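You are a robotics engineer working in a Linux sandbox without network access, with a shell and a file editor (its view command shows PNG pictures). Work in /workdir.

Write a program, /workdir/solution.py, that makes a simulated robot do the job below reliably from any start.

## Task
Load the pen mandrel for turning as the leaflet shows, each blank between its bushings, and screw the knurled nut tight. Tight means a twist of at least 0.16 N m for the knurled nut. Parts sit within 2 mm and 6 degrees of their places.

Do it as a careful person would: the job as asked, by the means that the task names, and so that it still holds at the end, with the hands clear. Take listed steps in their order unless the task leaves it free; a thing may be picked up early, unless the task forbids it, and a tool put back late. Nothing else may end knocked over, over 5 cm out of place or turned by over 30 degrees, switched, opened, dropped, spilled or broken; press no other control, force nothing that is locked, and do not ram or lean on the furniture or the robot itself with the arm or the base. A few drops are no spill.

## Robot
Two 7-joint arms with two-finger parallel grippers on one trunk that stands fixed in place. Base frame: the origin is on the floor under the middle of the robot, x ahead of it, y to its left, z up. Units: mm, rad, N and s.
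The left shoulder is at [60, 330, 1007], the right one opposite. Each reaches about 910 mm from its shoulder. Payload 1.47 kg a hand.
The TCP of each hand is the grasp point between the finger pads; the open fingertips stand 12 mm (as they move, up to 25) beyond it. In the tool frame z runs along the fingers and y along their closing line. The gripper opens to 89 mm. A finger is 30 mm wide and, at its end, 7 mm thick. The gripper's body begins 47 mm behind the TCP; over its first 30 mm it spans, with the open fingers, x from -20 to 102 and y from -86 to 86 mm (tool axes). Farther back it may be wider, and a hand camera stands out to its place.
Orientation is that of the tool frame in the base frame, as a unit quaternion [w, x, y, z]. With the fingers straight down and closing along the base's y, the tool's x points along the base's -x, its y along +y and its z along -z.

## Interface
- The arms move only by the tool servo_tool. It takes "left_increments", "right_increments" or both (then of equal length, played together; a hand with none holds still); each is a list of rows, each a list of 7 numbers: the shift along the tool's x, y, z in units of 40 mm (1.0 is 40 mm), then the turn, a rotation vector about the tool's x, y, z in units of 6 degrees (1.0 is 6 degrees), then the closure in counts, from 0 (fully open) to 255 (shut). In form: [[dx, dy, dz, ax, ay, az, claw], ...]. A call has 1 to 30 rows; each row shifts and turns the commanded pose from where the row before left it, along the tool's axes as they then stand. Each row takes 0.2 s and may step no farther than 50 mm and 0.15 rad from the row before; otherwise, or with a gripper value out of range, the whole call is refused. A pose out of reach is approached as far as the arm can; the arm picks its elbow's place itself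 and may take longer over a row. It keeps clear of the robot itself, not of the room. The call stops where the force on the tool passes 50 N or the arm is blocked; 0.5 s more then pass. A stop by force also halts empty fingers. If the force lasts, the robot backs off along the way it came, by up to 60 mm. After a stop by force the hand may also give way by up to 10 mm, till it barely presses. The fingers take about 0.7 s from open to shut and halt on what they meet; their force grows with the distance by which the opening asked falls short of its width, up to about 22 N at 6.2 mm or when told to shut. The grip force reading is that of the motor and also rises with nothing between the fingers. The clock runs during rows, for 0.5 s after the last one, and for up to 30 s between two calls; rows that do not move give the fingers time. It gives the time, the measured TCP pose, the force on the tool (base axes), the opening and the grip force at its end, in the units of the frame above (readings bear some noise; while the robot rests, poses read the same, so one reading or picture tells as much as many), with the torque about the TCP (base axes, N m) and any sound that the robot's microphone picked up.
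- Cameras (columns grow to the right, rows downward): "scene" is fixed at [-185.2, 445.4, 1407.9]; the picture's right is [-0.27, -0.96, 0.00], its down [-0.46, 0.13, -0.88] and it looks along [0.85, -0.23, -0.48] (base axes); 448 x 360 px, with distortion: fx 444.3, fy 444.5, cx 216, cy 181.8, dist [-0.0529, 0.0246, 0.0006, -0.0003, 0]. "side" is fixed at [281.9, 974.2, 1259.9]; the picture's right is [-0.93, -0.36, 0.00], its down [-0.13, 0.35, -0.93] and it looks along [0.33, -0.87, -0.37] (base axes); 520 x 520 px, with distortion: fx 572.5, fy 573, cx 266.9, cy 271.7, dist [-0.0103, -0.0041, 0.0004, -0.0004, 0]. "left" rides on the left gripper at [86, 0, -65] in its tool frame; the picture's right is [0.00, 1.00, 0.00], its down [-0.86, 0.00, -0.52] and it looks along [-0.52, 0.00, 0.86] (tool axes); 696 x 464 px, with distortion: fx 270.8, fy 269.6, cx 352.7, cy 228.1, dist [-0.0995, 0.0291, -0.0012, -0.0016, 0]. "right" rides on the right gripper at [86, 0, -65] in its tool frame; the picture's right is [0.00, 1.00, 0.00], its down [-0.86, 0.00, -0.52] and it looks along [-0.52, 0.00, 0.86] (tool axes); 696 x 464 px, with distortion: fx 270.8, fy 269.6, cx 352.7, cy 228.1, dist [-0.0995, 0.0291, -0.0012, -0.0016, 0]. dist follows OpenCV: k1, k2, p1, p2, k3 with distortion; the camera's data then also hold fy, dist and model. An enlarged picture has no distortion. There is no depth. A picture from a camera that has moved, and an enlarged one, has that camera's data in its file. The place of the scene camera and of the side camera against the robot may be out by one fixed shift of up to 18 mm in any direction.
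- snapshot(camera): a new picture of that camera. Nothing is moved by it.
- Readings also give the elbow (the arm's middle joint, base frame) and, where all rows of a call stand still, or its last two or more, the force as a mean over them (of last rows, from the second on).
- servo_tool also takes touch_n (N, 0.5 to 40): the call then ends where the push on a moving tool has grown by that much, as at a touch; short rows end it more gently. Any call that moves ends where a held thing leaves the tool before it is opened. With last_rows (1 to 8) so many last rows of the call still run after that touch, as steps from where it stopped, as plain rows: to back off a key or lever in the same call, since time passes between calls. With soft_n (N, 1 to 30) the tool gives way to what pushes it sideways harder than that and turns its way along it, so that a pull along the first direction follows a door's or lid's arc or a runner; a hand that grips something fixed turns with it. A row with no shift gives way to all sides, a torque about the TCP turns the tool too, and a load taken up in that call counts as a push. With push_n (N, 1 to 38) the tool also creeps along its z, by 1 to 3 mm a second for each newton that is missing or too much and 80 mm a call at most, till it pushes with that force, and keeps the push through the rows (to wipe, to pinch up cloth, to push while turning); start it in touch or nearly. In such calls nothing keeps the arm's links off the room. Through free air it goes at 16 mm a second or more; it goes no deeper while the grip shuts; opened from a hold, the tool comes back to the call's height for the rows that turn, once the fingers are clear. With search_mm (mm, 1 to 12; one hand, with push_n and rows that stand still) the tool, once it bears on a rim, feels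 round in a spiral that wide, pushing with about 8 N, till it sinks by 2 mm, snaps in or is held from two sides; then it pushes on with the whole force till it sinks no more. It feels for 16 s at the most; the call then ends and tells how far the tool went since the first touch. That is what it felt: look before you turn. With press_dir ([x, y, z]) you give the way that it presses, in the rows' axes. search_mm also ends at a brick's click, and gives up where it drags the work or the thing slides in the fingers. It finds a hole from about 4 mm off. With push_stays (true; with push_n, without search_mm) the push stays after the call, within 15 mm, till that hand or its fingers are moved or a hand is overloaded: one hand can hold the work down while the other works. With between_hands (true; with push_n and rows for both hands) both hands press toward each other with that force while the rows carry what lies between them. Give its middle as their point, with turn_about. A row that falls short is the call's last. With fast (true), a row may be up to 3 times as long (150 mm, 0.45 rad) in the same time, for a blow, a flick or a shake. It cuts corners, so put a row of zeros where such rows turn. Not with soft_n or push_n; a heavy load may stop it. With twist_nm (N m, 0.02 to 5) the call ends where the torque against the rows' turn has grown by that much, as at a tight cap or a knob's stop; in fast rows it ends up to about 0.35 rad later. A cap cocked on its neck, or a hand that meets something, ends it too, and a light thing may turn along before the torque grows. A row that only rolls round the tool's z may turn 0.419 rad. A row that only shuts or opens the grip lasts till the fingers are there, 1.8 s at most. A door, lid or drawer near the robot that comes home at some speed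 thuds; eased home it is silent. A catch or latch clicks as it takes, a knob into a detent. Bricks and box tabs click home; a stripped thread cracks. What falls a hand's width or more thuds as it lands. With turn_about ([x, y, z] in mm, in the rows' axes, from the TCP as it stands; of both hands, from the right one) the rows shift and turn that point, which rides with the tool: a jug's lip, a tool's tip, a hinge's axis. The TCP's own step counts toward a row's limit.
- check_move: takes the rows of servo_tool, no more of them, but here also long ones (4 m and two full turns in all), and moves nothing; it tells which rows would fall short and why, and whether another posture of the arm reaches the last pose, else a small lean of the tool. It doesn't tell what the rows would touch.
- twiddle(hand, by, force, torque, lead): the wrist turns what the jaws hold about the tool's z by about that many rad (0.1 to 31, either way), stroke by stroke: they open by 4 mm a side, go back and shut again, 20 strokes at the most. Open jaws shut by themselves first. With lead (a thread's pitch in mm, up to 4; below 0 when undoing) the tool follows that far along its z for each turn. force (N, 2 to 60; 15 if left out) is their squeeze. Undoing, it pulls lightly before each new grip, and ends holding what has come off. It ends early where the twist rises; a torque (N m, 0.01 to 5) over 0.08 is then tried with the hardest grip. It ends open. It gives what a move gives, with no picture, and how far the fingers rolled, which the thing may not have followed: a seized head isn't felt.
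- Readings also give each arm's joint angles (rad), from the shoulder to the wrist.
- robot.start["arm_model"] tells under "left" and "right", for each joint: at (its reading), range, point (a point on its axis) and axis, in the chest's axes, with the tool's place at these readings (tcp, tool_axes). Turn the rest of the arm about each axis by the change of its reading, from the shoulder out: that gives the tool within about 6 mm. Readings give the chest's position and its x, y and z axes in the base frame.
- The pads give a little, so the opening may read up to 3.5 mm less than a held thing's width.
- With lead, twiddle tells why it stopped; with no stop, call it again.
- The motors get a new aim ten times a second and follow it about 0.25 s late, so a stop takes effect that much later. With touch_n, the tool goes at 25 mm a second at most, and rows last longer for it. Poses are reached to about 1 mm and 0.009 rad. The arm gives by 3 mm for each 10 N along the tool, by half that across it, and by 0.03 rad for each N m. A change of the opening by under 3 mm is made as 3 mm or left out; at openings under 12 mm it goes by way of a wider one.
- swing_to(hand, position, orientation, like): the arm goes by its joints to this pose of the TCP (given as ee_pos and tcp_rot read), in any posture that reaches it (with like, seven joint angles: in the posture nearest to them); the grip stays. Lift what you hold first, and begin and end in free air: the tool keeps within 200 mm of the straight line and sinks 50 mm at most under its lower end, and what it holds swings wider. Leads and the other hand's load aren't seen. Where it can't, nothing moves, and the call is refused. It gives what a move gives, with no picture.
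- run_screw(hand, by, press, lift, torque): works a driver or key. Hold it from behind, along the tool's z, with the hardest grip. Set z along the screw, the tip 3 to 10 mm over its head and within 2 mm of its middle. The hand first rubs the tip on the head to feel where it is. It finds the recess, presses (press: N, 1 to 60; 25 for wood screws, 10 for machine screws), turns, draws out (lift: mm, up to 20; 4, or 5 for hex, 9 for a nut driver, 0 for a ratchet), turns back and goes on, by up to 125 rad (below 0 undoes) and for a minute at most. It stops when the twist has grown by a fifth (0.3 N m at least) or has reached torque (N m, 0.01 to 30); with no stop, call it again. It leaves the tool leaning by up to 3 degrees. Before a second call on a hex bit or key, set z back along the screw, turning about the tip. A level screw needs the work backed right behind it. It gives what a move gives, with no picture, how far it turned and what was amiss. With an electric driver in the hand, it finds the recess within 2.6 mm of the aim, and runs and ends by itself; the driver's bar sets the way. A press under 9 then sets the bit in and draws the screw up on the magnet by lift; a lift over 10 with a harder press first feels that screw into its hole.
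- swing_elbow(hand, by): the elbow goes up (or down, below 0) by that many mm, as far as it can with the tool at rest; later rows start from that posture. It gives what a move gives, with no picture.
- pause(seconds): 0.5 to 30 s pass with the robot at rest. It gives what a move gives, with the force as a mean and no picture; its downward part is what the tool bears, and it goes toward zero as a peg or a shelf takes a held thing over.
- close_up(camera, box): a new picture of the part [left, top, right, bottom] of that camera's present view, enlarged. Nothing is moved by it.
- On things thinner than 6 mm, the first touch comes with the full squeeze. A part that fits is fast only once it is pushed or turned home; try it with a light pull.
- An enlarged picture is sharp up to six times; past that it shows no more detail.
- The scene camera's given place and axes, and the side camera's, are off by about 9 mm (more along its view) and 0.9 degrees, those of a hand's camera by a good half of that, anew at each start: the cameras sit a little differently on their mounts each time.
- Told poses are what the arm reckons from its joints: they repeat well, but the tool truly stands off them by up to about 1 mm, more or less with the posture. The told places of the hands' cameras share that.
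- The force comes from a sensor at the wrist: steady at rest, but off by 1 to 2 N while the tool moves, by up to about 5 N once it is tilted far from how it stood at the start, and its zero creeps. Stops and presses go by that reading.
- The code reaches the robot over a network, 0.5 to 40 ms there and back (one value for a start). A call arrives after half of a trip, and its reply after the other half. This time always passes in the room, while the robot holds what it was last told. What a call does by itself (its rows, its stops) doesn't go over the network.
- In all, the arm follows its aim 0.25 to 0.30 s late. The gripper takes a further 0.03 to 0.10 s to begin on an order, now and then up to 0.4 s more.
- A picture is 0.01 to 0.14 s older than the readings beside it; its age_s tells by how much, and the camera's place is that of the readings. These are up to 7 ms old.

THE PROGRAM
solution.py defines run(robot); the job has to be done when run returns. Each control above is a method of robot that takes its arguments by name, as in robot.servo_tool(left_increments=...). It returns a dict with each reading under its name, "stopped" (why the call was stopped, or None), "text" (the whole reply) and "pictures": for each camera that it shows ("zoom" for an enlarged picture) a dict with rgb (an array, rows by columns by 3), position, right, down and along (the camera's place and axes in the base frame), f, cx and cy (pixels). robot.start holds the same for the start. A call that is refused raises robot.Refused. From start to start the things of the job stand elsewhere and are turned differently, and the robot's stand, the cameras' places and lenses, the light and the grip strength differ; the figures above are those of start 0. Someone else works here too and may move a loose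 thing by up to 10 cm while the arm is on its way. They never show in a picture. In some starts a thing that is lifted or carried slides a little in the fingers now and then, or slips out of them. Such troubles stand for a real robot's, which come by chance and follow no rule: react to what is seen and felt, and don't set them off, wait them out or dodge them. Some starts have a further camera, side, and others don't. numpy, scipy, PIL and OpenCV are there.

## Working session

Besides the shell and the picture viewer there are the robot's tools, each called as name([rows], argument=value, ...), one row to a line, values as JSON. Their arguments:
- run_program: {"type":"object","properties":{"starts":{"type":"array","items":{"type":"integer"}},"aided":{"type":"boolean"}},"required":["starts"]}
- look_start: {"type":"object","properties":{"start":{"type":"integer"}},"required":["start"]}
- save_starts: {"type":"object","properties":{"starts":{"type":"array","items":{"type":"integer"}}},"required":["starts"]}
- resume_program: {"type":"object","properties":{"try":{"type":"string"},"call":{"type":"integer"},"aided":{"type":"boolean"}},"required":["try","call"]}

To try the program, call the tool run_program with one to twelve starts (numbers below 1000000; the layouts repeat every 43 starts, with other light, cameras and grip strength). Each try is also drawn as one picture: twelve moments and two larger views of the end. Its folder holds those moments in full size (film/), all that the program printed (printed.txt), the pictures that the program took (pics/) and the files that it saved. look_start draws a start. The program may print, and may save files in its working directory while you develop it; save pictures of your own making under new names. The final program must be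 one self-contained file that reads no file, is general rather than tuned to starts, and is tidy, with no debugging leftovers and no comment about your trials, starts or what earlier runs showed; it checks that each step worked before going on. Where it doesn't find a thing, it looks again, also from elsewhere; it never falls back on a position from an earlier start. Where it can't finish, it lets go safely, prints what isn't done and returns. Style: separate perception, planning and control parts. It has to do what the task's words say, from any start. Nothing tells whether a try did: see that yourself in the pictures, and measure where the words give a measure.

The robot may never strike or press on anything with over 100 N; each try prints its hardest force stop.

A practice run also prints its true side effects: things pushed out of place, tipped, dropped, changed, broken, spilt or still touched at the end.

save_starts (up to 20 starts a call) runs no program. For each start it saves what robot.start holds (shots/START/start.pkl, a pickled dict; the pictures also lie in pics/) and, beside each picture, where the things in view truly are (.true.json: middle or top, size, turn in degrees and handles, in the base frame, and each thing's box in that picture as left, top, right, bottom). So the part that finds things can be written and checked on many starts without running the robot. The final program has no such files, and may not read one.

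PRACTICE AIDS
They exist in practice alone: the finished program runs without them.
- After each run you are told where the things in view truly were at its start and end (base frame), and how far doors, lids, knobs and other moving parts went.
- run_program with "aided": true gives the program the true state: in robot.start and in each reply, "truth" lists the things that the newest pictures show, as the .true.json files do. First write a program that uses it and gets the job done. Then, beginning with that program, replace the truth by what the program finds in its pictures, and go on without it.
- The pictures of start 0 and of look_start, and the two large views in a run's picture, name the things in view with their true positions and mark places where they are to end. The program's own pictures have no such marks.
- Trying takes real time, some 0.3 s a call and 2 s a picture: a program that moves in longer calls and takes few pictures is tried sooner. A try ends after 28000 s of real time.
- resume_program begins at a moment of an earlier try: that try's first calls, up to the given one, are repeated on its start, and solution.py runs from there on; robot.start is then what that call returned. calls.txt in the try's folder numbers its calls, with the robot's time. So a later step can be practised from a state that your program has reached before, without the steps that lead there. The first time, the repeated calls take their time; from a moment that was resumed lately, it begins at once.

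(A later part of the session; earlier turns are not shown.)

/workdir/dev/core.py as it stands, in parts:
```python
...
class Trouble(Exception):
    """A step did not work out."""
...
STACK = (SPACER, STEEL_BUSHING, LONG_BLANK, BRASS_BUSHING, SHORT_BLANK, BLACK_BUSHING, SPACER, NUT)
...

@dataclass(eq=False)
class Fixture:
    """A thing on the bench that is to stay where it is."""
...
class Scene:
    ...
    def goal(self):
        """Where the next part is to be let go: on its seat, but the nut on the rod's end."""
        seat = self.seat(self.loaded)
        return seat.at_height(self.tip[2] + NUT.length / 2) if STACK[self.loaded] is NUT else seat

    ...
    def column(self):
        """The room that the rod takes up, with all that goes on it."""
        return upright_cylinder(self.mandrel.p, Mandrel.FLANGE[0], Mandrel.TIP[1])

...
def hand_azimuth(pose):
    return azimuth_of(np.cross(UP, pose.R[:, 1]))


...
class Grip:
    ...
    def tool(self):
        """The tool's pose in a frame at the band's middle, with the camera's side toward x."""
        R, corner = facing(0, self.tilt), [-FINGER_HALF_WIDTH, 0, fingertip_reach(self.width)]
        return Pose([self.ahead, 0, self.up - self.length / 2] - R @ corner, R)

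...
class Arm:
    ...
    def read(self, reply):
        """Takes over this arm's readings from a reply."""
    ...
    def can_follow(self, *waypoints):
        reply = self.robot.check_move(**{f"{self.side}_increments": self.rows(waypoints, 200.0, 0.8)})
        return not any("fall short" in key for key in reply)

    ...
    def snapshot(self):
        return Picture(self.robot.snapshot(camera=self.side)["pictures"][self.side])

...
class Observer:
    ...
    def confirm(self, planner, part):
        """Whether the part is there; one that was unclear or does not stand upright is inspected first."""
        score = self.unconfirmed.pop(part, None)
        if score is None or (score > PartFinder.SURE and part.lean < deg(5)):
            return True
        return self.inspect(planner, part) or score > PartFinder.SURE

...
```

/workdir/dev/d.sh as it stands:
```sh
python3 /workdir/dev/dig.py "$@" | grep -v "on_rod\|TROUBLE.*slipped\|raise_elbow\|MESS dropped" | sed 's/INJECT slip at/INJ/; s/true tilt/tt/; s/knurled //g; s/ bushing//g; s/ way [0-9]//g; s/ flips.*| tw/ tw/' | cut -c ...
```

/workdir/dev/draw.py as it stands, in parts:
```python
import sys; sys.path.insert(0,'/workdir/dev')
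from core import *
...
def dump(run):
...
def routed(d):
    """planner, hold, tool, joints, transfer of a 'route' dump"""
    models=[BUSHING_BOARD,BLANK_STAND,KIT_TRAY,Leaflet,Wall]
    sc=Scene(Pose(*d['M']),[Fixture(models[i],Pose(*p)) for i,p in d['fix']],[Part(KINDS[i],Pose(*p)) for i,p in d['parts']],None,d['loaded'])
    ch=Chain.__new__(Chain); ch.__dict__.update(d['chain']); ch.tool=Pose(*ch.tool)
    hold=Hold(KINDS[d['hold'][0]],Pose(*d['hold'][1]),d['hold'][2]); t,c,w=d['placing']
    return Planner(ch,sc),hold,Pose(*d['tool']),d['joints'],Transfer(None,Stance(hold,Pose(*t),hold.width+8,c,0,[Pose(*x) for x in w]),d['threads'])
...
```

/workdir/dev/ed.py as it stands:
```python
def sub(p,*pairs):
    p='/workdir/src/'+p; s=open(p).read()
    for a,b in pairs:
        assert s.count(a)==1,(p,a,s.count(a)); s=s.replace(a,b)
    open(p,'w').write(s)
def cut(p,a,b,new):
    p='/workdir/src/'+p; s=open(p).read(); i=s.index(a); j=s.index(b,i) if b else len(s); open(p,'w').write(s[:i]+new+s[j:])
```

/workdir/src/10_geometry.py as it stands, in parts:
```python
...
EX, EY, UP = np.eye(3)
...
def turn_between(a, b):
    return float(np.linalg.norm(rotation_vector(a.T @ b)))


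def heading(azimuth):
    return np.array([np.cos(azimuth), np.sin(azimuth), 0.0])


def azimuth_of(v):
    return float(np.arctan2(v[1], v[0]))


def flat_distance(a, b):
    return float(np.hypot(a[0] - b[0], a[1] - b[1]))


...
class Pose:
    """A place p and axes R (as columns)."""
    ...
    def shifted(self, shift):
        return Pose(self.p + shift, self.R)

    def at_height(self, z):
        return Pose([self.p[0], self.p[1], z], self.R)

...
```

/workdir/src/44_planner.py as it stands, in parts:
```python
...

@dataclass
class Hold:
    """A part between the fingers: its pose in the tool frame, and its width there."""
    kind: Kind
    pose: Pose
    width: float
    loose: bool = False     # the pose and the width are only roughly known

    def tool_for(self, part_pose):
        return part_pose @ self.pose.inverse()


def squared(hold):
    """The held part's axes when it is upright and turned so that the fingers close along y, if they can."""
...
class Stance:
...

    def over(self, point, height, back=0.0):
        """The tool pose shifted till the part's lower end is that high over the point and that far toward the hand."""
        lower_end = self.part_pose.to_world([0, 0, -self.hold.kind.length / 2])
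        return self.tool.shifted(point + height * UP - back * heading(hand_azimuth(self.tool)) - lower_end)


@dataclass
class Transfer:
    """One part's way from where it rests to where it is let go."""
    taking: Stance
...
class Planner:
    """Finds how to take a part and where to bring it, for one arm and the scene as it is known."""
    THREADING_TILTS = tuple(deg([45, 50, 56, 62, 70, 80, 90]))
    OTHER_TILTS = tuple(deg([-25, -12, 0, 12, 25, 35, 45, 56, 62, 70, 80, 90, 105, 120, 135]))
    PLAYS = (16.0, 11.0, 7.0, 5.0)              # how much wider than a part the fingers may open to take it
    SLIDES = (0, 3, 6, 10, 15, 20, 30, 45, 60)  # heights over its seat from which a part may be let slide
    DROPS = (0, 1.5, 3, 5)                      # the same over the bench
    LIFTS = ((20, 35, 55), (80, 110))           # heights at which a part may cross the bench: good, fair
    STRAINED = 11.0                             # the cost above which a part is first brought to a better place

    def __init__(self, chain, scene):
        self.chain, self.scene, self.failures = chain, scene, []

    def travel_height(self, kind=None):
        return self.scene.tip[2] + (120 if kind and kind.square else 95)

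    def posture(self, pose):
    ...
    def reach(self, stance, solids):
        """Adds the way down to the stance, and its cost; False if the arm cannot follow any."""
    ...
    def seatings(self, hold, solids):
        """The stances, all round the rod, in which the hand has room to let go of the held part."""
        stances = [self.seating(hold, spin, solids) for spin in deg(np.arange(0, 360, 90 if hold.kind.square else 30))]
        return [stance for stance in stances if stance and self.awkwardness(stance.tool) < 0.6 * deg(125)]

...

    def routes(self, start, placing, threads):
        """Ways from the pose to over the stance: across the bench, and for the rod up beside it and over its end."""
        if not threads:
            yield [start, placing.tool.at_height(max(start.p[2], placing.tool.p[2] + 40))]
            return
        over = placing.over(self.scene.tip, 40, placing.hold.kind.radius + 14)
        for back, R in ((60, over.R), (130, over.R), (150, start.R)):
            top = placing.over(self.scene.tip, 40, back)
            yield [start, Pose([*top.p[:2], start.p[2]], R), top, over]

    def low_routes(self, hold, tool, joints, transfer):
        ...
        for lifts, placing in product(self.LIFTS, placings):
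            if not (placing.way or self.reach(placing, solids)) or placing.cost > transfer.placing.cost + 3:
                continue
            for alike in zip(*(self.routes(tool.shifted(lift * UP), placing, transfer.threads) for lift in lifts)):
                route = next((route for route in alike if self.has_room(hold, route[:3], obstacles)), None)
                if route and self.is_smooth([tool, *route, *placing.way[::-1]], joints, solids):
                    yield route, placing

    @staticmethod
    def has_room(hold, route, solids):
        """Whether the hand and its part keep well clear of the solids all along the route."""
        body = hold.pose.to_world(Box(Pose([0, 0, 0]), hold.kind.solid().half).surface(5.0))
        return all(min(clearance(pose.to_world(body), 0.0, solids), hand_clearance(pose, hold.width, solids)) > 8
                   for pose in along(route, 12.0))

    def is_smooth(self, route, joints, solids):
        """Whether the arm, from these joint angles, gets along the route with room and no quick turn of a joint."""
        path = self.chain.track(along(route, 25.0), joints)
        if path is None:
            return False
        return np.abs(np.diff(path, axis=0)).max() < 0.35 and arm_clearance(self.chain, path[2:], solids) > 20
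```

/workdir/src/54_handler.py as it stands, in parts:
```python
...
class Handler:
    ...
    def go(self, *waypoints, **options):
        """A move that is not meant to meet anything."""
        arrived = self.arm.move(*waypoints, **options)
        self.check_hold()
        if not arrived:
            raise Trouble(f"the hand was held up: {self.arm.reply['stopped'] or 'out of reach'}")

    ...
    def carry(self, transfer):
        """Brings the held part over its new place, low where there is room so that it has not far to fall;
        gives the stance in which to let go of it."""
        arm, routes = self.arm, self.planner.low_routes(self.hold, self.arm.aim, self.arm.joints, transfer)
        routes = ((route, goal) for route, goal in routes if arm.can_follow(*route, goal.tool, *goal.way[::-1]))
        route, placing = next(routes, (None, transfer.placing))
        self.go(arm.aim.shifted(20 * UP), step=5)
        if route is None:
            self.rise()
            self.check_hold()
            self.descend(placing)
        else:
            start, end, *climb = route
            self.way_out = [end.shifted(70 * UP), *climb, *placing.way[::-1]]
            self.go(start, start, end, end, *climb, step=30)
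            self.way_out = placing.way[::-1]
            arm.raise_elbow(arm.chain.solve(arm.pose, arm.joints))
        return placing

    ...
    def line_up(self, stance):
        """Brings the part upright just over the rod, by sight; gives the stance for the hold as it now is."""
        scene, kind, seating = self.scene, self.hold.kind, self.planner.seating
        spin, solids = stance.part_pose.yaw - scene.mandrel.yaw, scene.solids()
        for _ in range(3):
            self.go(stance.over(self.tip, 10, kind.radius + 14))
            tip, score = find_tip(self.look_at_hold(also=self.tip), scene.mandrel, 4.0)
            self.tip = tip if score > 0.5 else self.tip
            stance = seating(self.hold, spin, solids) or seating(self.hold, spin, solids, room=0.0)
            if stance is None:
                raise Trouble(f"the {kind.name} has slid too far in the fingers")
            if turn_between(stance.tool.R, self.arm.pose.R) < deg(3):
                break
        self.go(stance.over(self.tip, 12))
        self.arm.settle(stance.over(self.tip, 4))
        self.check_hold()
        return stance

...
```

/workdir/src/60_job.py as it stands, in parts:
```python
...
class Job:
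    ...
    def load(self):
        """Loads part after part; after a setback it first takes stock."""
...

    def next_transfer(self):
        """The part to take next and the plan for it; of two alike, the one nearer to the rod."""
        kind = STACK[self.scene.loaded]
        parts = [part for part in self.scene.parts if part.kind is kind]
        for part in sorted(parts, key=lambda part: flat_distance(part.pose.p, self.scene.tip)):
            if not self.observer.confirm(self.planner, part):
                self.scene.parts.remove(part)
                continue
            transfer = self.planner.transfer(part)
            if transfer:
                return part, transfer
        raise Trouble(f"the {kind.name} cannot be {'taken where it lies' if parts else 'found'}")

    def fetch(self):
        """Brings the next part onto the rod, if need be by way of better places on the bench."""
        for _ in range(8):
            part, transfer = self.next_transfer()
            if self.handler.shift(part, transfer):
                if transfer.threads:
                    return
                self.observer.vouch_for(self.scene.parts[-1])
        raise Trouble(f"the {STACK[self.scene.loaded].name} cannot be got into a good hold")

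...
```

View /workdir/runs/044_start336/film.png

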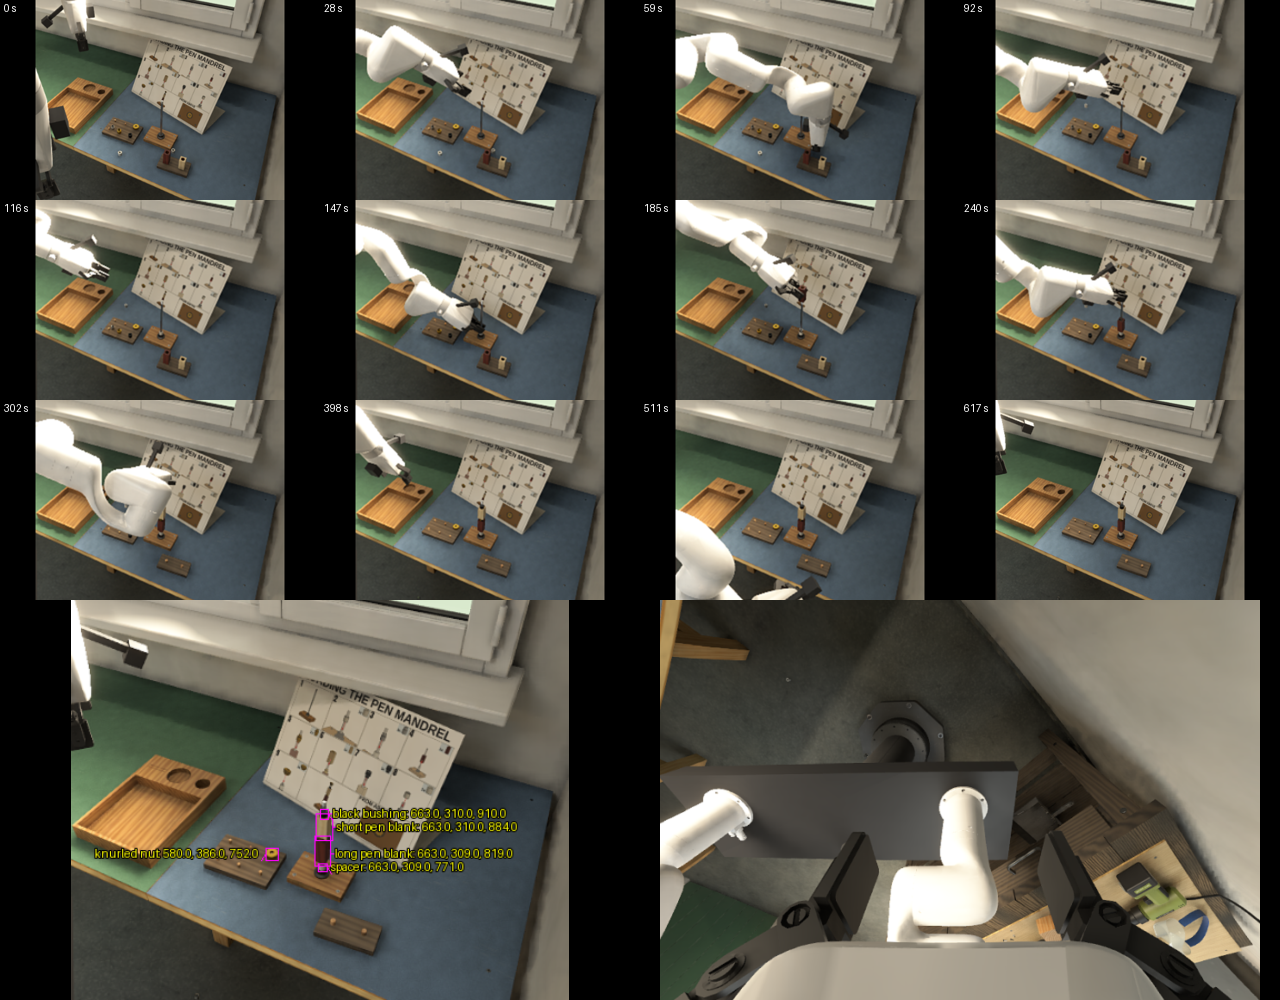

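```bash
cd /workdir/runs/044_start336 && ls; wc -l calls.txt; sed -n '185,250p' calls.txt | cut -c1-200
```

```text
calls.txt
film
film.png
pics
printed.txt
solution.py
443 calls.txt
185 308.8 s servo_tool
186 311.3 s swing_to
187 313.3 s servo_tool
188 313.3 s close_up
189 314.5 s servo_tool
190 315.6 s servo_tool
191 316.8 s servo_tool
192 317.9 s servo_tool
193 319.4 s servo_tool
194 320.6 s servo_tool
195 321.7 s servo_tool
196 322.1 s check_move
197 323.6 s servo_tool
198 327.6 s servo_tool
199 328.5 s servo_tool
200 328.5 s close_up
201 330.0 s servo_tool
202 331.1 s servo_tool
203 333.1 s servo_tool
204 334.0 s servo_tool
205 336.6 s servo_tool
206 337.8 s servo_tool
207 339.5 s servo_tool
208 344.8 s swing_to
209 344.8 s close_up
210 346.7 s servo_tool
211 348.9 s swing_to
212 351.7 s servo_tool
213 351.7 s close_up
214 352.9 s servo_tool
215 354.0 s servo_tool
216 355.2 s servo_tool
217 356.3 s servo_tool
218 357.8 s servo_tool
219 358.9 s servo_tool
220 360.1 s servo_tool
221 360.7 s check_move
222 362.2 s servo_tool
223 367.4 s servo_tool
224 374.0 s servo_tool
225 374.7 s servo_tool
226 377.4 s swing_to
227 377.4 s close_up
228 379.0 s servo_tool
229 381.9 s swing_to
230 381.9 s close_up
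231 381.9 s close_up
232 382.0 s close_up
233 382.0 s close_up
234 383.8 s swing_to
235 383.8 s close_up
236 383.8 s close_up
237 383.9 s close_up
238 383.9 s close_up
239 385.2 s swing_to
240 385.2 s close_up
241 385.2 s close_up
242 385.3 s close_up
243 385.3 s close_up
244 386.9 s swing_to
245 386.9 s close_up
246 387.0 s close_up
247 387.0 s close_up
248 387.0 s close_up
249 397.9 s servo_tool
250 401.8 s swing_to
```

```bash
cd /workdir && cat > solution.py <<'EOF'
def run(robot):
    print(robot.start["text"][:900])
    for k in range(8):
        r=robot.snapshot(camera="scene")
        print(r.get("t"),[(t["centre"],t["tilt"]) for t in r["truth"] if t["name"]=="spacer"])
        robot.pause(seconds=0.5)
EOF
```

```text
(no output)
```

resume_program(try="044_start336", call=223, aided=true)

```text
start 336: the program ran to its end; ended at 375 s after 16 calls; force stops 0; side effects: none; picture: runs/045_start336/film.png
truly, at the start (base frame, mm): spacer middle [488.0, 288.0, 737.0], turned -114.0 degrees; steel bushing middle [489.0, 415.0, 754.0], turned -122.0 degrees; long pen blank middle [642.0, 190.0, 774.0], turned -41.0 degrees; brass bushing middle [509.0, 382.0, 758.0], turned -43.0 degrees; short pen blank middle [687.0, 151.0, 769.0], turned -41.0 degrees; black bushing middle [545.0, 348.0, 754.0], turned -43.0 degrees; spacer middle [687.0, 234.0, 737.0], turned -31.0 degrees; knurled nut middle [581.0, 386.0, 752.0], turned -43.0 degrees; bushing board middle [526.0, 401.0, 743.0], turned -43.0 degrees; kit tray middle [363.0, 624.0, 748.0], turned -45.0 degrees
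truly, at the end (base frame, mm): spacer middle [663.0, 309.0, 771.0], turned -138.0 degrees; steel bushing middle [663.0, 309.0, 787.0], turned -138.0 degrees; long pen blank middle [663.0, 309.0, 819.0], turned -45.0 degrees; brass bushing middle [663.0, 310.0, 854.0], turned -86.0 degrees; short pen blank middle [663.0, 310.0, 884.0], turned 45.0 degrees; black bushing middle [663.0, 310.0, 910.0], turned -25.0 degrees; spacer middle [488.0, 354.0, 737.0], turned 16.0 degrees; knurled nut middle [580.0, 386.0, 752.0], turned -43.0 degrees; bushing board middle [526.0, 401.0, 743.0], turned -43.0 degrees; blank stand middle [665.0, 170.0, 743.0], turned -41.0 degrees; mandrel leaflet middle [815.0, 506.0, 863.0], turned -61.0 degrees
t: 366.5
left_ee_pos: [551.8, 310.9, 1008.8]
left_tcp_rot: [0.0, 0.924, -0.003, 0.382]
left_ft_force: [0.0, 0.0, -0.2]
left_torque: [-0.04, 0.0, 0.0]
left_opening: 0.0
left_finger_force: 23.4
left_joint angles: [0.447, -0.339, -0.496, 2.564, -0.803, 0.131, 0.663]
left_elbow: [22.0, 376.1, 1299.0]
right_ee_pos: [309.4, -330.0, 1172.3]
right_tcp_rot: [0.0, 1.0, -0.001, 0.001]
right_ft_force: [-0.3, -0.5, 0.2]
right_torque: [0.07, -0.05, 0.01]
right_opening: 88.8
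right_finger_force: 0.0
right_joint angles: [-0.003, -0.682, 0.002, 2.03, 0.0, 1.792, 0.0]
right_elbow: [-84.0, -328.8, 1268.1]
left joints allow a turn about the tool's z of: [4.014, -4.014]
chest position: [-0.3, -0.1, 1007.0]
chest axes: [[1.0, 0.0, 0.0], [0.0, 1.0, 0.0], [0.0, 0.0, 1.0]]
heard: thud
stopped in row 24 (left hand): the held thing left the tool; the commanded pose is now the measured one
None [([663.0, 309.0, 771.0], 0), ([486.0, 356.0, 739.0], 158)]
None [([663.0, 309.0, 771.0], 0), ([488.0, 354.0, 737.0], 180)]
None [([663.0, 309.0, 771.0], 0), ([488.0, 354.0, 737.0], 180)]
None [([663.0, 309.0, 771.0], 0), ([488.0, 354.0, 737.0], 180)]
None [([663.0, 309.0, 771.0], 0), ([488.0, 354.0, 737.0], 180)]
None [([663.0, 309.0, 771.0], 0), ([488.0, 354.0, 737.0], 180)]
None [([663.0, 309.0, 771.0], 0), ([488.0, 354.0, 737.0], 180)]
None [([663.0, 309.0, 771.0], 0), ([488.0, 354.0, 737.0], 180)]
```

```bash
cd /workdir/dev && cat > /tmp/e6.py <<'EOF'
import sys; sys.path.insert(0,'/workdir/dev')
from ed import *
sub('44_planner.py',('''@dataclass
class Transfer:''','''@dataclass
class Route:
    """Tool poses that lead low across the bench and then, for the rod, up beside it and to its end."""
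    across: list
    climb: list

    @property
    def poses(self):
        return self.across + self.climb


@dataclass
class Transfer:'''),('''    def over(self, point, height, back=0.0):''','''    def beside(self, tip):
        """The tool pose from which the camera sees both the part and the rod's end."""
        return self.over(tip, 10, self.hold.kind.radius + 14)

    def over(self, point, height, back=0.0):'''))
cut('44_planner.py','    def routes(self, start','    @staticmethod\n    def has_room','''    def routes(self, start, placing, threads, sidestep):
        """Ways from the pose to over the stance, which first lead `sidestep` straight away from the rod."""
        tip = self.scene.tip
        first = [start, start.shifted(sidestep * heading(azimuth_of(start.p - tip)))] if sidestep else [start]
        if not threads:
            yield Route([*first, placing.tool.at_height(max(start.p[2], placing.tool.p[2] + 40))], [])
            return
        end = placing.beside(tip)
        for back, height, R in ((42, 10, end.R), (60, 10, end.R), (90, 10, end.R), (130, 10, end.R), (150, 40, start.R)):
            top = Pose(placing.over(tip, height, back).p, R)
            yield Route([*first, top.at_height(start.p[2])], [top, end.at_height(top.p[2])])

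    def low_routes(self, hold, tool, joints, transfer):
        """Clear routes for the held part from the tool pose, low ones first, each with the stance it leads to."""
        scene, solids = self.scene, self.scene.solids()
        placings = self.seatings(hold, solids) if transfer.threads else [transfer.placing]
        placings.sort(key=lambda stance: stance.cost + 0.5 * turn_between(stance.tool.R, tool.R))
        obstacles = solids + [scene.column()]
        for lifts, sidestep, placing in product(self.LIFTS, self.SIDESTEPS, placings):
            if not (placing.way or self.reach(placing, solids)) or placing.cost > transfer.placing.cost + 3:
                continue
            starts = [tool.shifted(lift * UP) for lift in lifts]
            for alike in zip(*(self.routes(start, placing, transfer.threads, sidestep) for start in starts)):
                clear = (route for route in alike if self.has_room(hold, route.across + route.climb[:1], obstacles))
                route = next(clear, None)
                if route and self.is_smooth([tool, *route.poses, *placing.way[::-1]], joints, solids):
                    yield route, placing

''')
sub('44_planner.py',('''    STRAINED = ''','''    SIDESTEPS = (0, 70, 140)                    # how far it may first go away from the rod, to get round it
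    STRAINED = '''))
sub('54_handler.py',('''        routes = ((route, goal) for route, goal in routes if arm.can_follow(*route, goal.tool, *goal.way[::-1]))
''','''        routes = ((route, goal) for route, goal in routes if arm.can_follow(*route.poses, goal.tool, *goal.way[::-1]))
'''),('''            start, end, *climb = route
            self.way_out = [end.shifted(70 * UP), *climb, *placing.way[::-1]]
            self.go(start, start, end, end, *climb, step=30)
''','''            start, end = route.across[0], route.across[-1]
            self.way_out = [end.shifted(70 * UP), *route.climb, *placing.way[::-1]]
            self.go(start, *route.across, end, *route.climb, step=30)
'''),('''            self.go(stance.over(self.tip, 10, kind.radius + 14))
''','''            self.go(stance.beside(self.tip))
'''))
cut('60_job.py','    def next_transfer(self):','    def fetch(self):','''    def next_transfer(self):
        """The part to take next and the plan for it; of two alike, one that can go straight onto the rod."""
        kind, scene, detours = STACK[self.scene.loaded], self.scene, []
        parts = [part for part in scene.parts if part.kind is kind]
        for part in sorted(parts, key=lambda part: flat_distance(part.pose.p, scene.tip)):
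            if not self.observer.confirm(self.planner, part):
                scene.parts.remove(part)
                continue
            transfer = self.planner.transfer(part)
            if transfer and transfer.threads:
                return part, transfer
            if transfer:
                detours.append((part, transfer))
        if detours:
            return detours[0]
        seen = any(part.kind is kind for part in scene.parts)
        raise Trouble(f"the {kind.name} cannot be {'taken where it lies' if seen else 'found'}")

''')
EOF
python3 /tmp/e6.py && ./build.sh dev/spy.py; cat > t_why2.py <<'EOF'
from draw import *
import collections,time
C=collections.Counter(); tm=[]
for r in sorted(glob.glob('/workdir/runs/0[34]*/dump.pkl'))[int(sys.argv[1])::2]:
    for d in [d for d in pickle.load(open(r,'rb')) if d['tag']=='route']:
        try: pl,hold,tool,joints,t=routed(d)
        except Exception as e: continue
        t0=time.process_time(); q=next(pl.low_routes(hold,tool,joints,t),None); tm.append(time.process_time()-t0)
        key=('sq' if hold.kind.square else 'round','rod' if t.threads else 'bench')
        if q is None: C[key+('HIGH',)]+=1
        else:
            ro=q[0]; C[key+('side' if len(ro.across)>2 else 'low',)]+=1
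            if ro.climb and not hold.kind.square: C['back',round(flat_distance((ro.climb[0]@hold.pose).p,pl.scene.tip),-1)]+=1
print(sorted(C.items(),key=str),np.percentile(tm,[50,90,100]))
EOF
export OMP_NUM_THREADS=1 OPENBLAS_NUM_THREADS=1; (python3 t_why2.py 0 & python3 t_why2.py 1; wait)
```

```text
[(('back', 130.0), 3), (('back', 150.0), 2), (('back', 160.0), 1), (('back', 170.0), 1), (('back', 180.0), 3), (('back', 190.0), 1), (('back', 40.0), 62), (('back', 60.0), 21), (('back', 90.0), 8), (('round', 'bench', 'HIGH'), 15), (('round', 'bench', 'low'), 5), (('round', 'rod', 'HIGH'), 2), (('round', 'rod', 'low'), 102), (('sq', 'bench', 'HIGH'), 3), (('sq', 'bench', 'low'), 5), (('sq', 'rod', 'HIGH'), 7), (('sq', 'rod', 'low'), 29)] [ 0.31  0.98 12.65]
[(('back', 130.0), 6), (('back', 150.0), 3), (('back', 160.0), 2), (('back', 170.0), 3), (('back', 180.0), 1), (('back', 190.0), 1), (('back', 40.0), 42), (('back', 60.0), 24), (('back', 90.0), 9), (('round', 'bench', 'HIGH'), 12), (('round', 'bench', 'low'), 6), (('round', 'bench', 'side'), 1), (('round', 'rod', 'HIGH'), 4), (('round', 'rod', 'low'), 90), (('round', 'rod', 'side'), 1), (('sq', 'bench', 'HIGH'), 4), (('sq', 'rod', 'HIGH'), 3), (('sq', 'rod', 'low'), 27), (('sq', 'rod', 'side'), 1)] [ 0.3   1.24 10.2 ]
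```

```bash
cd /workdir/dev && cp src_v5/44_planner.py src_v5/54_handler.py ../src/ && cat > /tmp/e7.py <<'EOF'
import sys; sys.path.insert(0,'/workdir/dev')
from ed import *
sub('44_planner.py',('''        return self.tool.shifted(point + height * UP - back * heading(hand_azimuth(self.tool)) - lower_end)
''','''        return self.tool.shifted(point + height * UP - back * heading(hand_azimuth(self.tool)) - lower_end)

    def beside(self, tip):
        """The tool pose from which the camera sees both the part and the rod's end."""
        return self.over(tip, 10, self.hold.kind.radius + 14)
'''),('''        """Ways from the pose to over the stance: across the bench, and for the rod up beside it and over its end."""
''','''        """Ways from the pose to over the stance: across the bench, and for the rod up beside it and to its end."""
'''),('''        over = placing.over(self.scene.tip, 40, placing.hold.kind.radius + 14)
        for back, R in ((60, over.R), (130, over.R), (150, start.R)):
            top = placing.over(self.scene.tip, 40, back)
            yield [start, Pose([*top.p[:2], start.p[2]], R), top, over]
''','''        tip, end = self.scene.tip, placing.beside(self.scene.tip)
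        for back, height, R in [(back, 10, end.R) for back in (42, 60, 90, 130)] + [(150, 40, start.R)]:
            top = placing.over(tip, height, back)
            yield [start, Pose([*top.p[:2], start.p[2]], R), top, end.at_height(top.p[2])]
'''))
sub('54_handler.py',('''            self.go(stance.over(self.tip, 10, kind.radius + 14))
''','''            self.go(stance.beside(self.tip))
'''))
s=open('t_why2.py').read().replace("'side' if len(ro.across)>2 else 'low'","'low'").replace('ro.climb and','ro[2:] and').replace('ro.climb[0]','ro[2]'); open('t_why2.py','w').write(s)
EOF
python3 /tmp/e7.py && ./build.sh dev/spy.py; export OMP_NUM_THREADS=1 OPENBLAS_NUM_THREADS=1; (python3 t_why2.py 0 & python3 t_why2.py 1; wait)
```

```text
[(('back', 130.0), 3), (('back', 150.0), 13), (('back', 40.0), 61), (('back', 60.0), 17), (('back', 90.0), 8), (('round', 'bench', 'HIGH'), 15), (('round', 'bench', 'low'), 5), (('round', 'rod', 'HIGH'), 2), (('round', 'rod', 'low'), 102), (('sq', 'bench', 'HIGH'), 3), (('sq', 'bench', 'low'), 5), (('sq', 'rod', 'HIGH'), 8), (('sq', 'rod', 'low'), 28)] [0.25 0.96 3.11]
[(('back', 130.0), 6), (('back', 150.0), 13), (('back', 40.0), 41), (('back', 60.0), 22), (('back', 90.0), 7), (('round', 'bench', 'HIGH'), 13), (('round', 'bench', 'low'), 6), (('round', 'rod', 'HIGH'), 6), (('round', 'rod', 'low'), 89), (('sq', 'bench', 'HIGH'), 4), (('sq', 'rod', 'HIGH'), 4), (('sq', 'rod', 'low'), 27)] [0.27 0.93 8.56]
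```

```bash
cd /workdir/dev && cat > /tmp/e8.py <<'EOF'
import sys; sys.path.insert(0,'/workdir/dev')
from ed import *
cut('44_planner.py','    def routes(self, start','    @staticmethod\n    def has_room','''    def route(self, start, placing, back):
        """The way from the pose across the bench to over the stance. For the rod it leads up `back` from it and on
        to its end; at the farthest distance the hand is turned only at the top."""
        if not back:
            return [start, placing.tool.at_height(max(start.p[2], placing.tool.p[2] + 40))]
        tip, end = self.scene.tip, placing.beside(self.scene.tip)
        height, R = (40, start.R) if back == self.CLIMBS[-1] else (10, end.R)
        top = placing.over(tip, height, back)
        return [start, Pose([*top.p[:2], start.p[2]], R), top, end.at_height(top.p[2])]

    def low_routes(self, hold, tool, joints, transfer):
        """Clear routes for the held part from the tool pose, low ones first, each with the stance it leads to."""
        solids = self.scene.solids()
        obstacles = solids + [self.scene.column()]
        ways = product(self.seatings(hold, solids), self.CLIMBS) if transfer.threads else [(transfer.placing, 0)]
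        ways = sorted(ways, key=lambda way: way[0].cost + 0.5 * turn_between(way[0].tool.R, tool.R) + 0.015 * way[1])
        reached = lru_cache(lambda placing: bool(placing.way) or self.reach(placing, solids))
        for lifts, (placing, back) in product(self.LIFTS, ways):
            if reached(placing) and placing.cost < transfer.placing.cost + 3:
                routes = (self.route(tool.shifted(lift * UP), placing, back) for lift in lifts)
                route = next((route for route in routes if self.has_room(hold, route[:3], obstacles)), None)
                if route and self.is_smooth([tool, *route, *placing.way[::-1]], joints, solids):
                    yield route, placing

''')
sub('44_planner.py',('''    STRAINED = ''','''    CLIMBS = (42, 60, 90, 130, 150)             # distances from the rod at which it may be raised to the rod's end
    STRAINED = '''),('@dataclass\nclass Stance:','@dataclass(eq=False)\nclass Stance:'))
EOF
python3 /tmp/e8.py && ./build.sh dev/spy.py; export OMP_NUM_THREADS=1 OPENBLAS_NUM_THREADS=1; (python3 t_why2.py 0 & python3 t_why2.py 1; wait)
```

```text
[(('back', 130.0), 1), (('back', 150.0), 2), (('back', 40.0), 69), (('back', 60.0), 26), (('back', 90.0), 4), (('round', 'bench', 'HIGH'), 15), (('round', 'bench', 'low'), 5), (('round', 'rod', 'HIGH'), 2), (('round', 'rod', 'low'), 102), (('sq', 'bench', 'HIGH'), 3), (('sq', 'bench', 'low'), 5), (('sq', 'rod', 'HIGH'), 8), (('sq', 'rod', 'low'), 28)] [0.26 0.8  4.65]
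[(('back', 150.0), 2), (('back', 40.0), 55), (('back', 60.0), 30), (('back', 90.0), 2), (('round', 'bench', 'HIGH'), 13), (('round', 'bench', 'low'), 6), (('round', 'rod', 'HIGH'), 6), (('round', 'rod', 'low'), 89), (('sq', 'bench', 'HIGH'), 4), (('sq', 'rod', 'HIGH'), 4), (('sq', 'rod', 'low'), 27)] [0.26 0.97 8.25]
```

run_program(starts=[336,314,337,338,339,340], aided=true)

```text
start 336: the program ran to its end; ended at 540 s after 251 calls; force stops 0; side effects: none; picture: runs/046_start336/film.png
truly, at the start (base frame, mm): spacer middle [488.0, 288.0, 737.0], turned -114.0 degrees; steel bushing middle [489.0, 415.0, 754.0], turned -122.0 degrees; long pen blank middle [642.0, 190.0, 774.0], turned -41.0 degrees; brass bushing middle [509.0, 382.0, 758.0], turned -43.0 degrees; short pen blank middle [687.0, 151.0, 769.0], turned -41.0 degrees; black bushing middle [545.0, 348.0, 754.0], turned -43.0 degrees; spacer middle [687.0, 234.0, 737.0], turned -31.0 degrees; knurled nut middle [581.0, 386.0, 752.0], turned -43.0 degrees; bushing board middle [526.0, 401.0, 743.0], turned -43.0 degrees; kit tray middle [363.0, 624.0, 748.0], turned -45.0 degrees
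truly, at the end (base frame, mm): spacer middle [663.0, 309.0, 771.0], turned -158.0 degrees; steel bushing middle [664.0, 310.0, 787.0], turned -137.0 degrees; long pen blank middle [663.0, 310.0, 819.0], turned -44.0 degrees; brass bushing middle [663.0, 310.0, 854.0], turned -71.0 degrees; short pen blank middle [663.0, 310.0, 884.0], turned 45.0 degrees; black bushing middle [663.0, 310.0, 910.0], turned -21.0 degrees; spacer middle [663.0, 310.0, 927.0], turned -57.0 degrees; knurled nut middle [663.0, 310.0, 942.0], turned 173.0 degrees
The mandrel is loaded and its nut is tight.

start 314: the program ran to its end; ended at 615 s after 274 calls; force stops 0; side effects: none; picture: runs/046_start314/film.png
truly, at the start (base frame, mm): spacer middle [709.0, 354.0, 737.0], turned -63.0 degrees; steel bushing middle [452.0, 429.0, 754.0], turned -61.0 degrees; long pen blank middle [698.0, 139.0, 774.0], turned 38.0 degrees; brass bushing middle [493.0, 397.0, 758.0], turned -32.0 degrees; short pen blank middle [767.0, 110.0, 769.0], turned -12.0 degrees; black bushing middle [501.0, 342.0, 754.0], turned -61.0 degrees; spacer middle [657.0, 408.0, 737.0], turned -59.0 degrees; knurled nut middle [547.0, 367.0, 752.0], turned -61.0 degrees
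truly, at the end (base frame, mm): spacer middle [663.0, 310.0, 927.0], turned -130.0 degrees; steel bushing middle [663.0, 310.0, 787.0], turned -96.0 degrees; long pen blank middle [663.0, 310.0, 819.0], turned 44.0 degrees; brass bushing middle [663.0, 310.0, 854.0], turned -85.0 degrees; short pen blank middle [663.0, 310.0, 884.0], turned 45.0 degrees; black bushing middle [663.0, 310.0, 910.0], turned -46.0 degrees; spacer middle [663.0, 310.0, 771.0], turned -76.0 degrees; knurled nut middle [663.0, 310.0, 942.0], turned -176.0 degrees
The mandrel is loaded and its nut is tight.

start 337: the program ran to its end; ended at 516 s after 248 calls; force stops 0; side effects: none; picture: runs/046_start337/film.png
truly, at the start (base frame, mm): spacer middle [373.0, 429.0, 737.0], turned -44.0 degrees; steel bushing middle [469.0, 429.0, 754.0], turned -58.0 degrees; long pen blank middle [691.0, 235.0, 759.0], turned -130.0 degrees; brass bushing middle [497.0, 404.0, 758.0], turned -93.0 degrees; short pen blank middle [846.0, 141.0, 769.0], turned -16.0 degrees; black bushing middle [522.0, 344.0, 754.0], turned -58.0 degrees; spacer middle [713.0, 361.0, 737.0], turned 77.0 degrees; knurled nut middle [566.0, 371.0, 752.0], turned -58.0 degrees; bushing board middle [517.0, 400.0, 743.0], turned -58.0 degrees
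truly, at the end (base frame, mm): spacer middle [664.0, 310.0, 927.0], turned -88.0 degrees; steel bushing middle [663.0, 309.0, 787.0], turned -41.0 degrees; long pen blank middle [663.0, 310.0, 819.0], turned -135.0 degrees; brass bushing middle [663.0, 310.0, 854.0], turned -144.0 degrees; short pen blank middle [663.0, 310.0, 884.0], turned 45.0 degrees; black bushing middle [663.0, 309.0, 910.0], turned -49.0 degrees; spacer middle [664.0, 310.0, 771.0], turned 94.0 degrees; knurled nut middle [663.0, 310.0, 942.0], turned 158.0 degrees
The mandrel is loaded and its nut is tight.

start 338: the program ran to its end; ended at 570 s after 260 calls; force stops 0; side effects: none; picture: runs/046_start338/film.png
truly, at the start (base frame, mm): spacer middle [768.0, -227.0, 737.0], turned -20.0 degrees; steel bushing middle [569.0, -68.0, 754.0], turned -54.0 degrees; long pen blank middle [584.0, -214.0, 741.0], turned 87.0 degrees; brass bushing middle [598.0, -108.0, 758.0], turned -54.0 degrees; short pen blank middle [579.0, -335.0, 769.0], turned 128.0 degrees; black bushing middle [628.0, -149.0, 754.0], turned -54.0 degrees; spacer middle [709.0, 25.0, 737.0], turned 93.0 degrees; knurled nut middle [670.0, -118.0, 752.0], turned -54.0 degrees; blank stand middle [586.0, -325.0, 743.0], turned -87.0 degrees
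truly, at the end (base frame, mm): spacer middle [688.0, -250.0, 771.0], turned 42.0 degrees; steel bushing middle [688.0, -250.0, 787.0], turned -46.0 degrees; long pen blank middle [688.0, -250.0, 819.0], turned 0.0 degrees; brass bushing middle [688.0, -250.0, 854.0], turned -62.0 degrees; short pen blank middle [688.0, -250.0, 884.0], turned 90.0 degrees; black bushing middle [688.0, -250.0, 910.0], turned -54.0 degrees; spacer middle [688.0, -250.0, 927.0], turned 94.0 degrees; knurled nut middle [688.0, -250.0, 942.0], turned 145.0 degrees
The mandrel is loaded and its nut is tight.

start 339: the program ran to its end; ended at 663 s after 318 calls; force stops 0; side effects: none; picture: runs/046_start339/film.png
truly, at the start (base frame, mm): spacer middle [596.0, -71.0, 737.0], turned 9.0 degrees; steel bushing middle [656.0, -18.0, 754.0], turned 177.0 degrees; long pen blank middle [751.0, -278.0, 741.0], turned -15.0 degrees; brass bushing middle [664.0, -86.0, 758.0], turned -87.0 degrees; short pen blank middle [701.0, -407.0, 769.0], turned -114.0 degrees; black bushing middle [667.0, -136.0, 754.0], turned -87.0 degrees; spacer middle [611.0, -228.0, 737.0], turned -140.0 degrees; knurled nut middle [719.0, -133.0, 752.0], turned -87.0 degrees
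truly, at the end (base frame, mm): spacer middle [688.0, -249.0, 927.0], turned -21.0 degrees; steel bushing middle [688.0, -250.0, 787.0], turned 180.0 degrees; long pen blank middle [688.0, -250.0, 819.0], turned -91.0 degrees; brass bushing middle [688.0, -250.0, 854.0], turned -92.0 degrees; short pen blank middle [688.0, -249.0, 884.0], turned -89.0 degrees; black bushing middle [688.0, -250.0, 910.0], turned -119.0 degrees; spacer middle [688.0, -249.0, 771.0], turned -137.0 degrees; knurled nut middle [688.0, -250.0, 942.0], turned 114.0 degrees
The mandrel is loaded and its nut is tight.

start 340: the program ran to its end; ended at 551 s after 255 calls; force stops 0; side effects: none; picture: runs/046_start340/film.png
truly, at the start (base frame, mm): spacer middle [434.0, 400.0, 737.0], turned 89.0 degrees; steel bushing middle [450.0, 324.0, 754.0], turned -42.0 degrees; long pen blank middle [663.0, 147.0, 774.0], turned 174.0 degrees; brass bushing middle [471.0, 281.0, 758.0], turned -172.0 degrees; short pen blank middle [687.0, 111.0, 769.0], turned -62.0 degrees; black bushing middle [525.0, 257.0, 754.0], turned -42.0 degrees; spacer middle [413.0, 369.0, 737.0], turned 104.0 degrees; knurled nut middle [576.0, 296.0, 752.0], turned 48.0 degrees
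truly, at the end (base frame, mm): spacer middle [664.0, 310.0, 771.0], turned 46.0 degrees; steel bushing middle [664.0, 310.0, 787.0], turned -80.0 degrees; long pen blank middle [664.0, 310.0, 819.0], turned -135.0 degrees; brass bushing middle [663.0, 310.0, 854.0], turned 143.0 degrees; short pen blank middle [663.0, 310.0, 884.0], turned -45.0 degrees; black bushing middle [663.0, 310.0, 910.0], turned -18.0 degrees; spacer middle [663.0, 309.0, 927.0], turned 58.0 degrees; knurled nut middle [663.0, 310.0, 942.0], turned -97.0 degrees
The mandrel is loaded and its nut is tight.
```

```bash
cd /workdir && W=170 bash dev/d.sh 046 | grep -v "touch_down True over goal\|feel_down over goal"; grep -h "can_follow" runs/046*/log.txt | awk '{print $NF}' | sort -n | uniq -c | tr '\n' ';'
```

```text
== 046_start314
[ 33 37s] survey n=8
[ 33 37s] transfer spacer: tilt 0 az -2 c 4.5 w 15+16 -> bench lean 0 tilt 0 az 7 c 0.1 drop 0
[ 99 188s] descend HIGH carry
[177 315s] between_fingers 0.54 shift [ 0.34 0.48 -3.7 ] turn [-0.11 -1.51 -0. ] err [ 0.7 -1.46 -2.64] tt 0
[177 315s] find_tip [ 1.16 -0.68 0. ] 0.93
[189 335s] transfer spacer: tilt 0 az -2 c 4.5 w 15+16 -> bench lean 0 tilt 0 az 7 c 0.1 drop 0
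[201 359s] descend HIGH carry
[274 615s] END loaded 8 cpu 57 rss 599
   rod 1.9:0.77 1.6:0.73 -1.4:0.67 1.3:0.71 0.4:0.73 1.0:0.75 0.7:0.71 8.8:0.60 1.9:0.59 | twiddle 33.5 | lifts 35 35 35 20 20 35 20
== 046_start336
[ 33 36s] survey n=8
[ 33 36s] transfer spacer: tilt 0 az -21 c 7.0 w 15+11 -> bench lean 0 tilt 0 az 7 c 0.1 drop 0
[151 244s] between_fingers 0.49 shift [-0.78 -0.42 -2.24] turn [-0.07 0.38 0.08] err [ 0.18 -0.62 -1.61] tt 0
[185 303s] transfer spacer: tilt 56 az 100 c 7.3 w 15+16 -> rod tilt 56 az -13 c 0.1 drop 0
[251 540s] END loaded 8 cpu 41 rss 602
   rod -0.5:0.74 -0.2:0.72 2.5:0.70 0.4:0.77 0.1:0.67 -0.5:0.71 0.1:0.82 7.3:0.74 0.4:0.75 | twiddle 33.5 | lifts 35 35 35 35 20 20 35 20
== 046_start337
[ 33 37s] survey n=8
[174 272s] between_fingers 0.53 shift [-0.02 0.29 -2.62] turn [ 0.1 -0.96 -0. ] err [-0.91 0.38 -4.7 ] tt 0
[247 516s] END loaded 8 cpu 39 rss 599
   rod 0.4:0.76 -0.5:0.74 -1.7:0.75 -0.2:0.69 -0.5:0.72 -0.5:0.76 -1.1:0.76 7.0:0.59 0.7:0.55 | twiddle 33.5 | lifts 35 35 35 35 20 20 35 20
== 046_start338
[ 33 36s] survey long blank [ 584. -214. 740.] 90deg 0.60 n=8
[ 46 74s] descend HIGH carry
[ 91 148s] identify long blank 0.22 [ 583.17 -214.68 740.61] lean 90 err [-0.83 -0.68 -0.39] tt 90
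[260 570s] END loaded 8 cpu 46 rss 602
   rod 0.7:0.73 1.6:0.72 0.4:0.72 -0.2:0.72 -0.2:0.67 -0.2:0.82 0.1:0.75 7.9:0.61 1.3:0.63 | twiddle 33.5 | lifts 55 55 35 20 20 55 20
== 046_start339
[ 33 35s] survey long blank [ 750. -279. 740.] 90deg 0.55 n=8
[ 66 111s] identify steel 0.45 [655.67 -18.66 754.1 ] lean 0 err [-0.33 -0.66 0.1 ] tt 0
[101 174s] identify long blank 0.62 [ 750.04 -279.17 741.03] lean 90 err [-0.96 -1.17 0.03] tt 90
[101 174s] transfer long blank: tilt 0 az -19 c 5.0 w 58+16 -> bench lean 90 tilt 0 az -7 c 0.1 drop 0
[115 200s] descend HIGH carry
[126 220s] identify long blank 0.66 [ 583.5 -551.33 740.74] lean 90 err [-0.5 -0.33 -0.26] tt 90
[318 664s] END loaded 8 cpu 61 rss 599
   rod -0.8:0.70 -1.7:0.68 -2.6:0.71 6.1:0.71 -1.1:0.71 0.1:0.71 -0.5:0.74 -0.5:0.72 6.7:0.72 0.1:0.74 | twiddle 33.1 | lifts 35 35 55 35 20 20 35 35
== 046_start340
[ 33 36s] survey n=8
[151 253s] descend HIGH carry
[255 551s] END loaded 8 cpu 41 rss 599
   rod 2.2:0.77 1.3:0.76 2.2:0.67 0.1:0.71 1.6:0.70 1.0:0.78 -0.2:0.72 8.8:0.55 1.9:0.56 | twiddle 33.5 | lifts 55 35 20 35 35 55 20
      4 15;      5 17;      3 19;      6 20;     10 21;      2 33;      4 35;      6 38;      3 39;      1 65;      1 69;
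```

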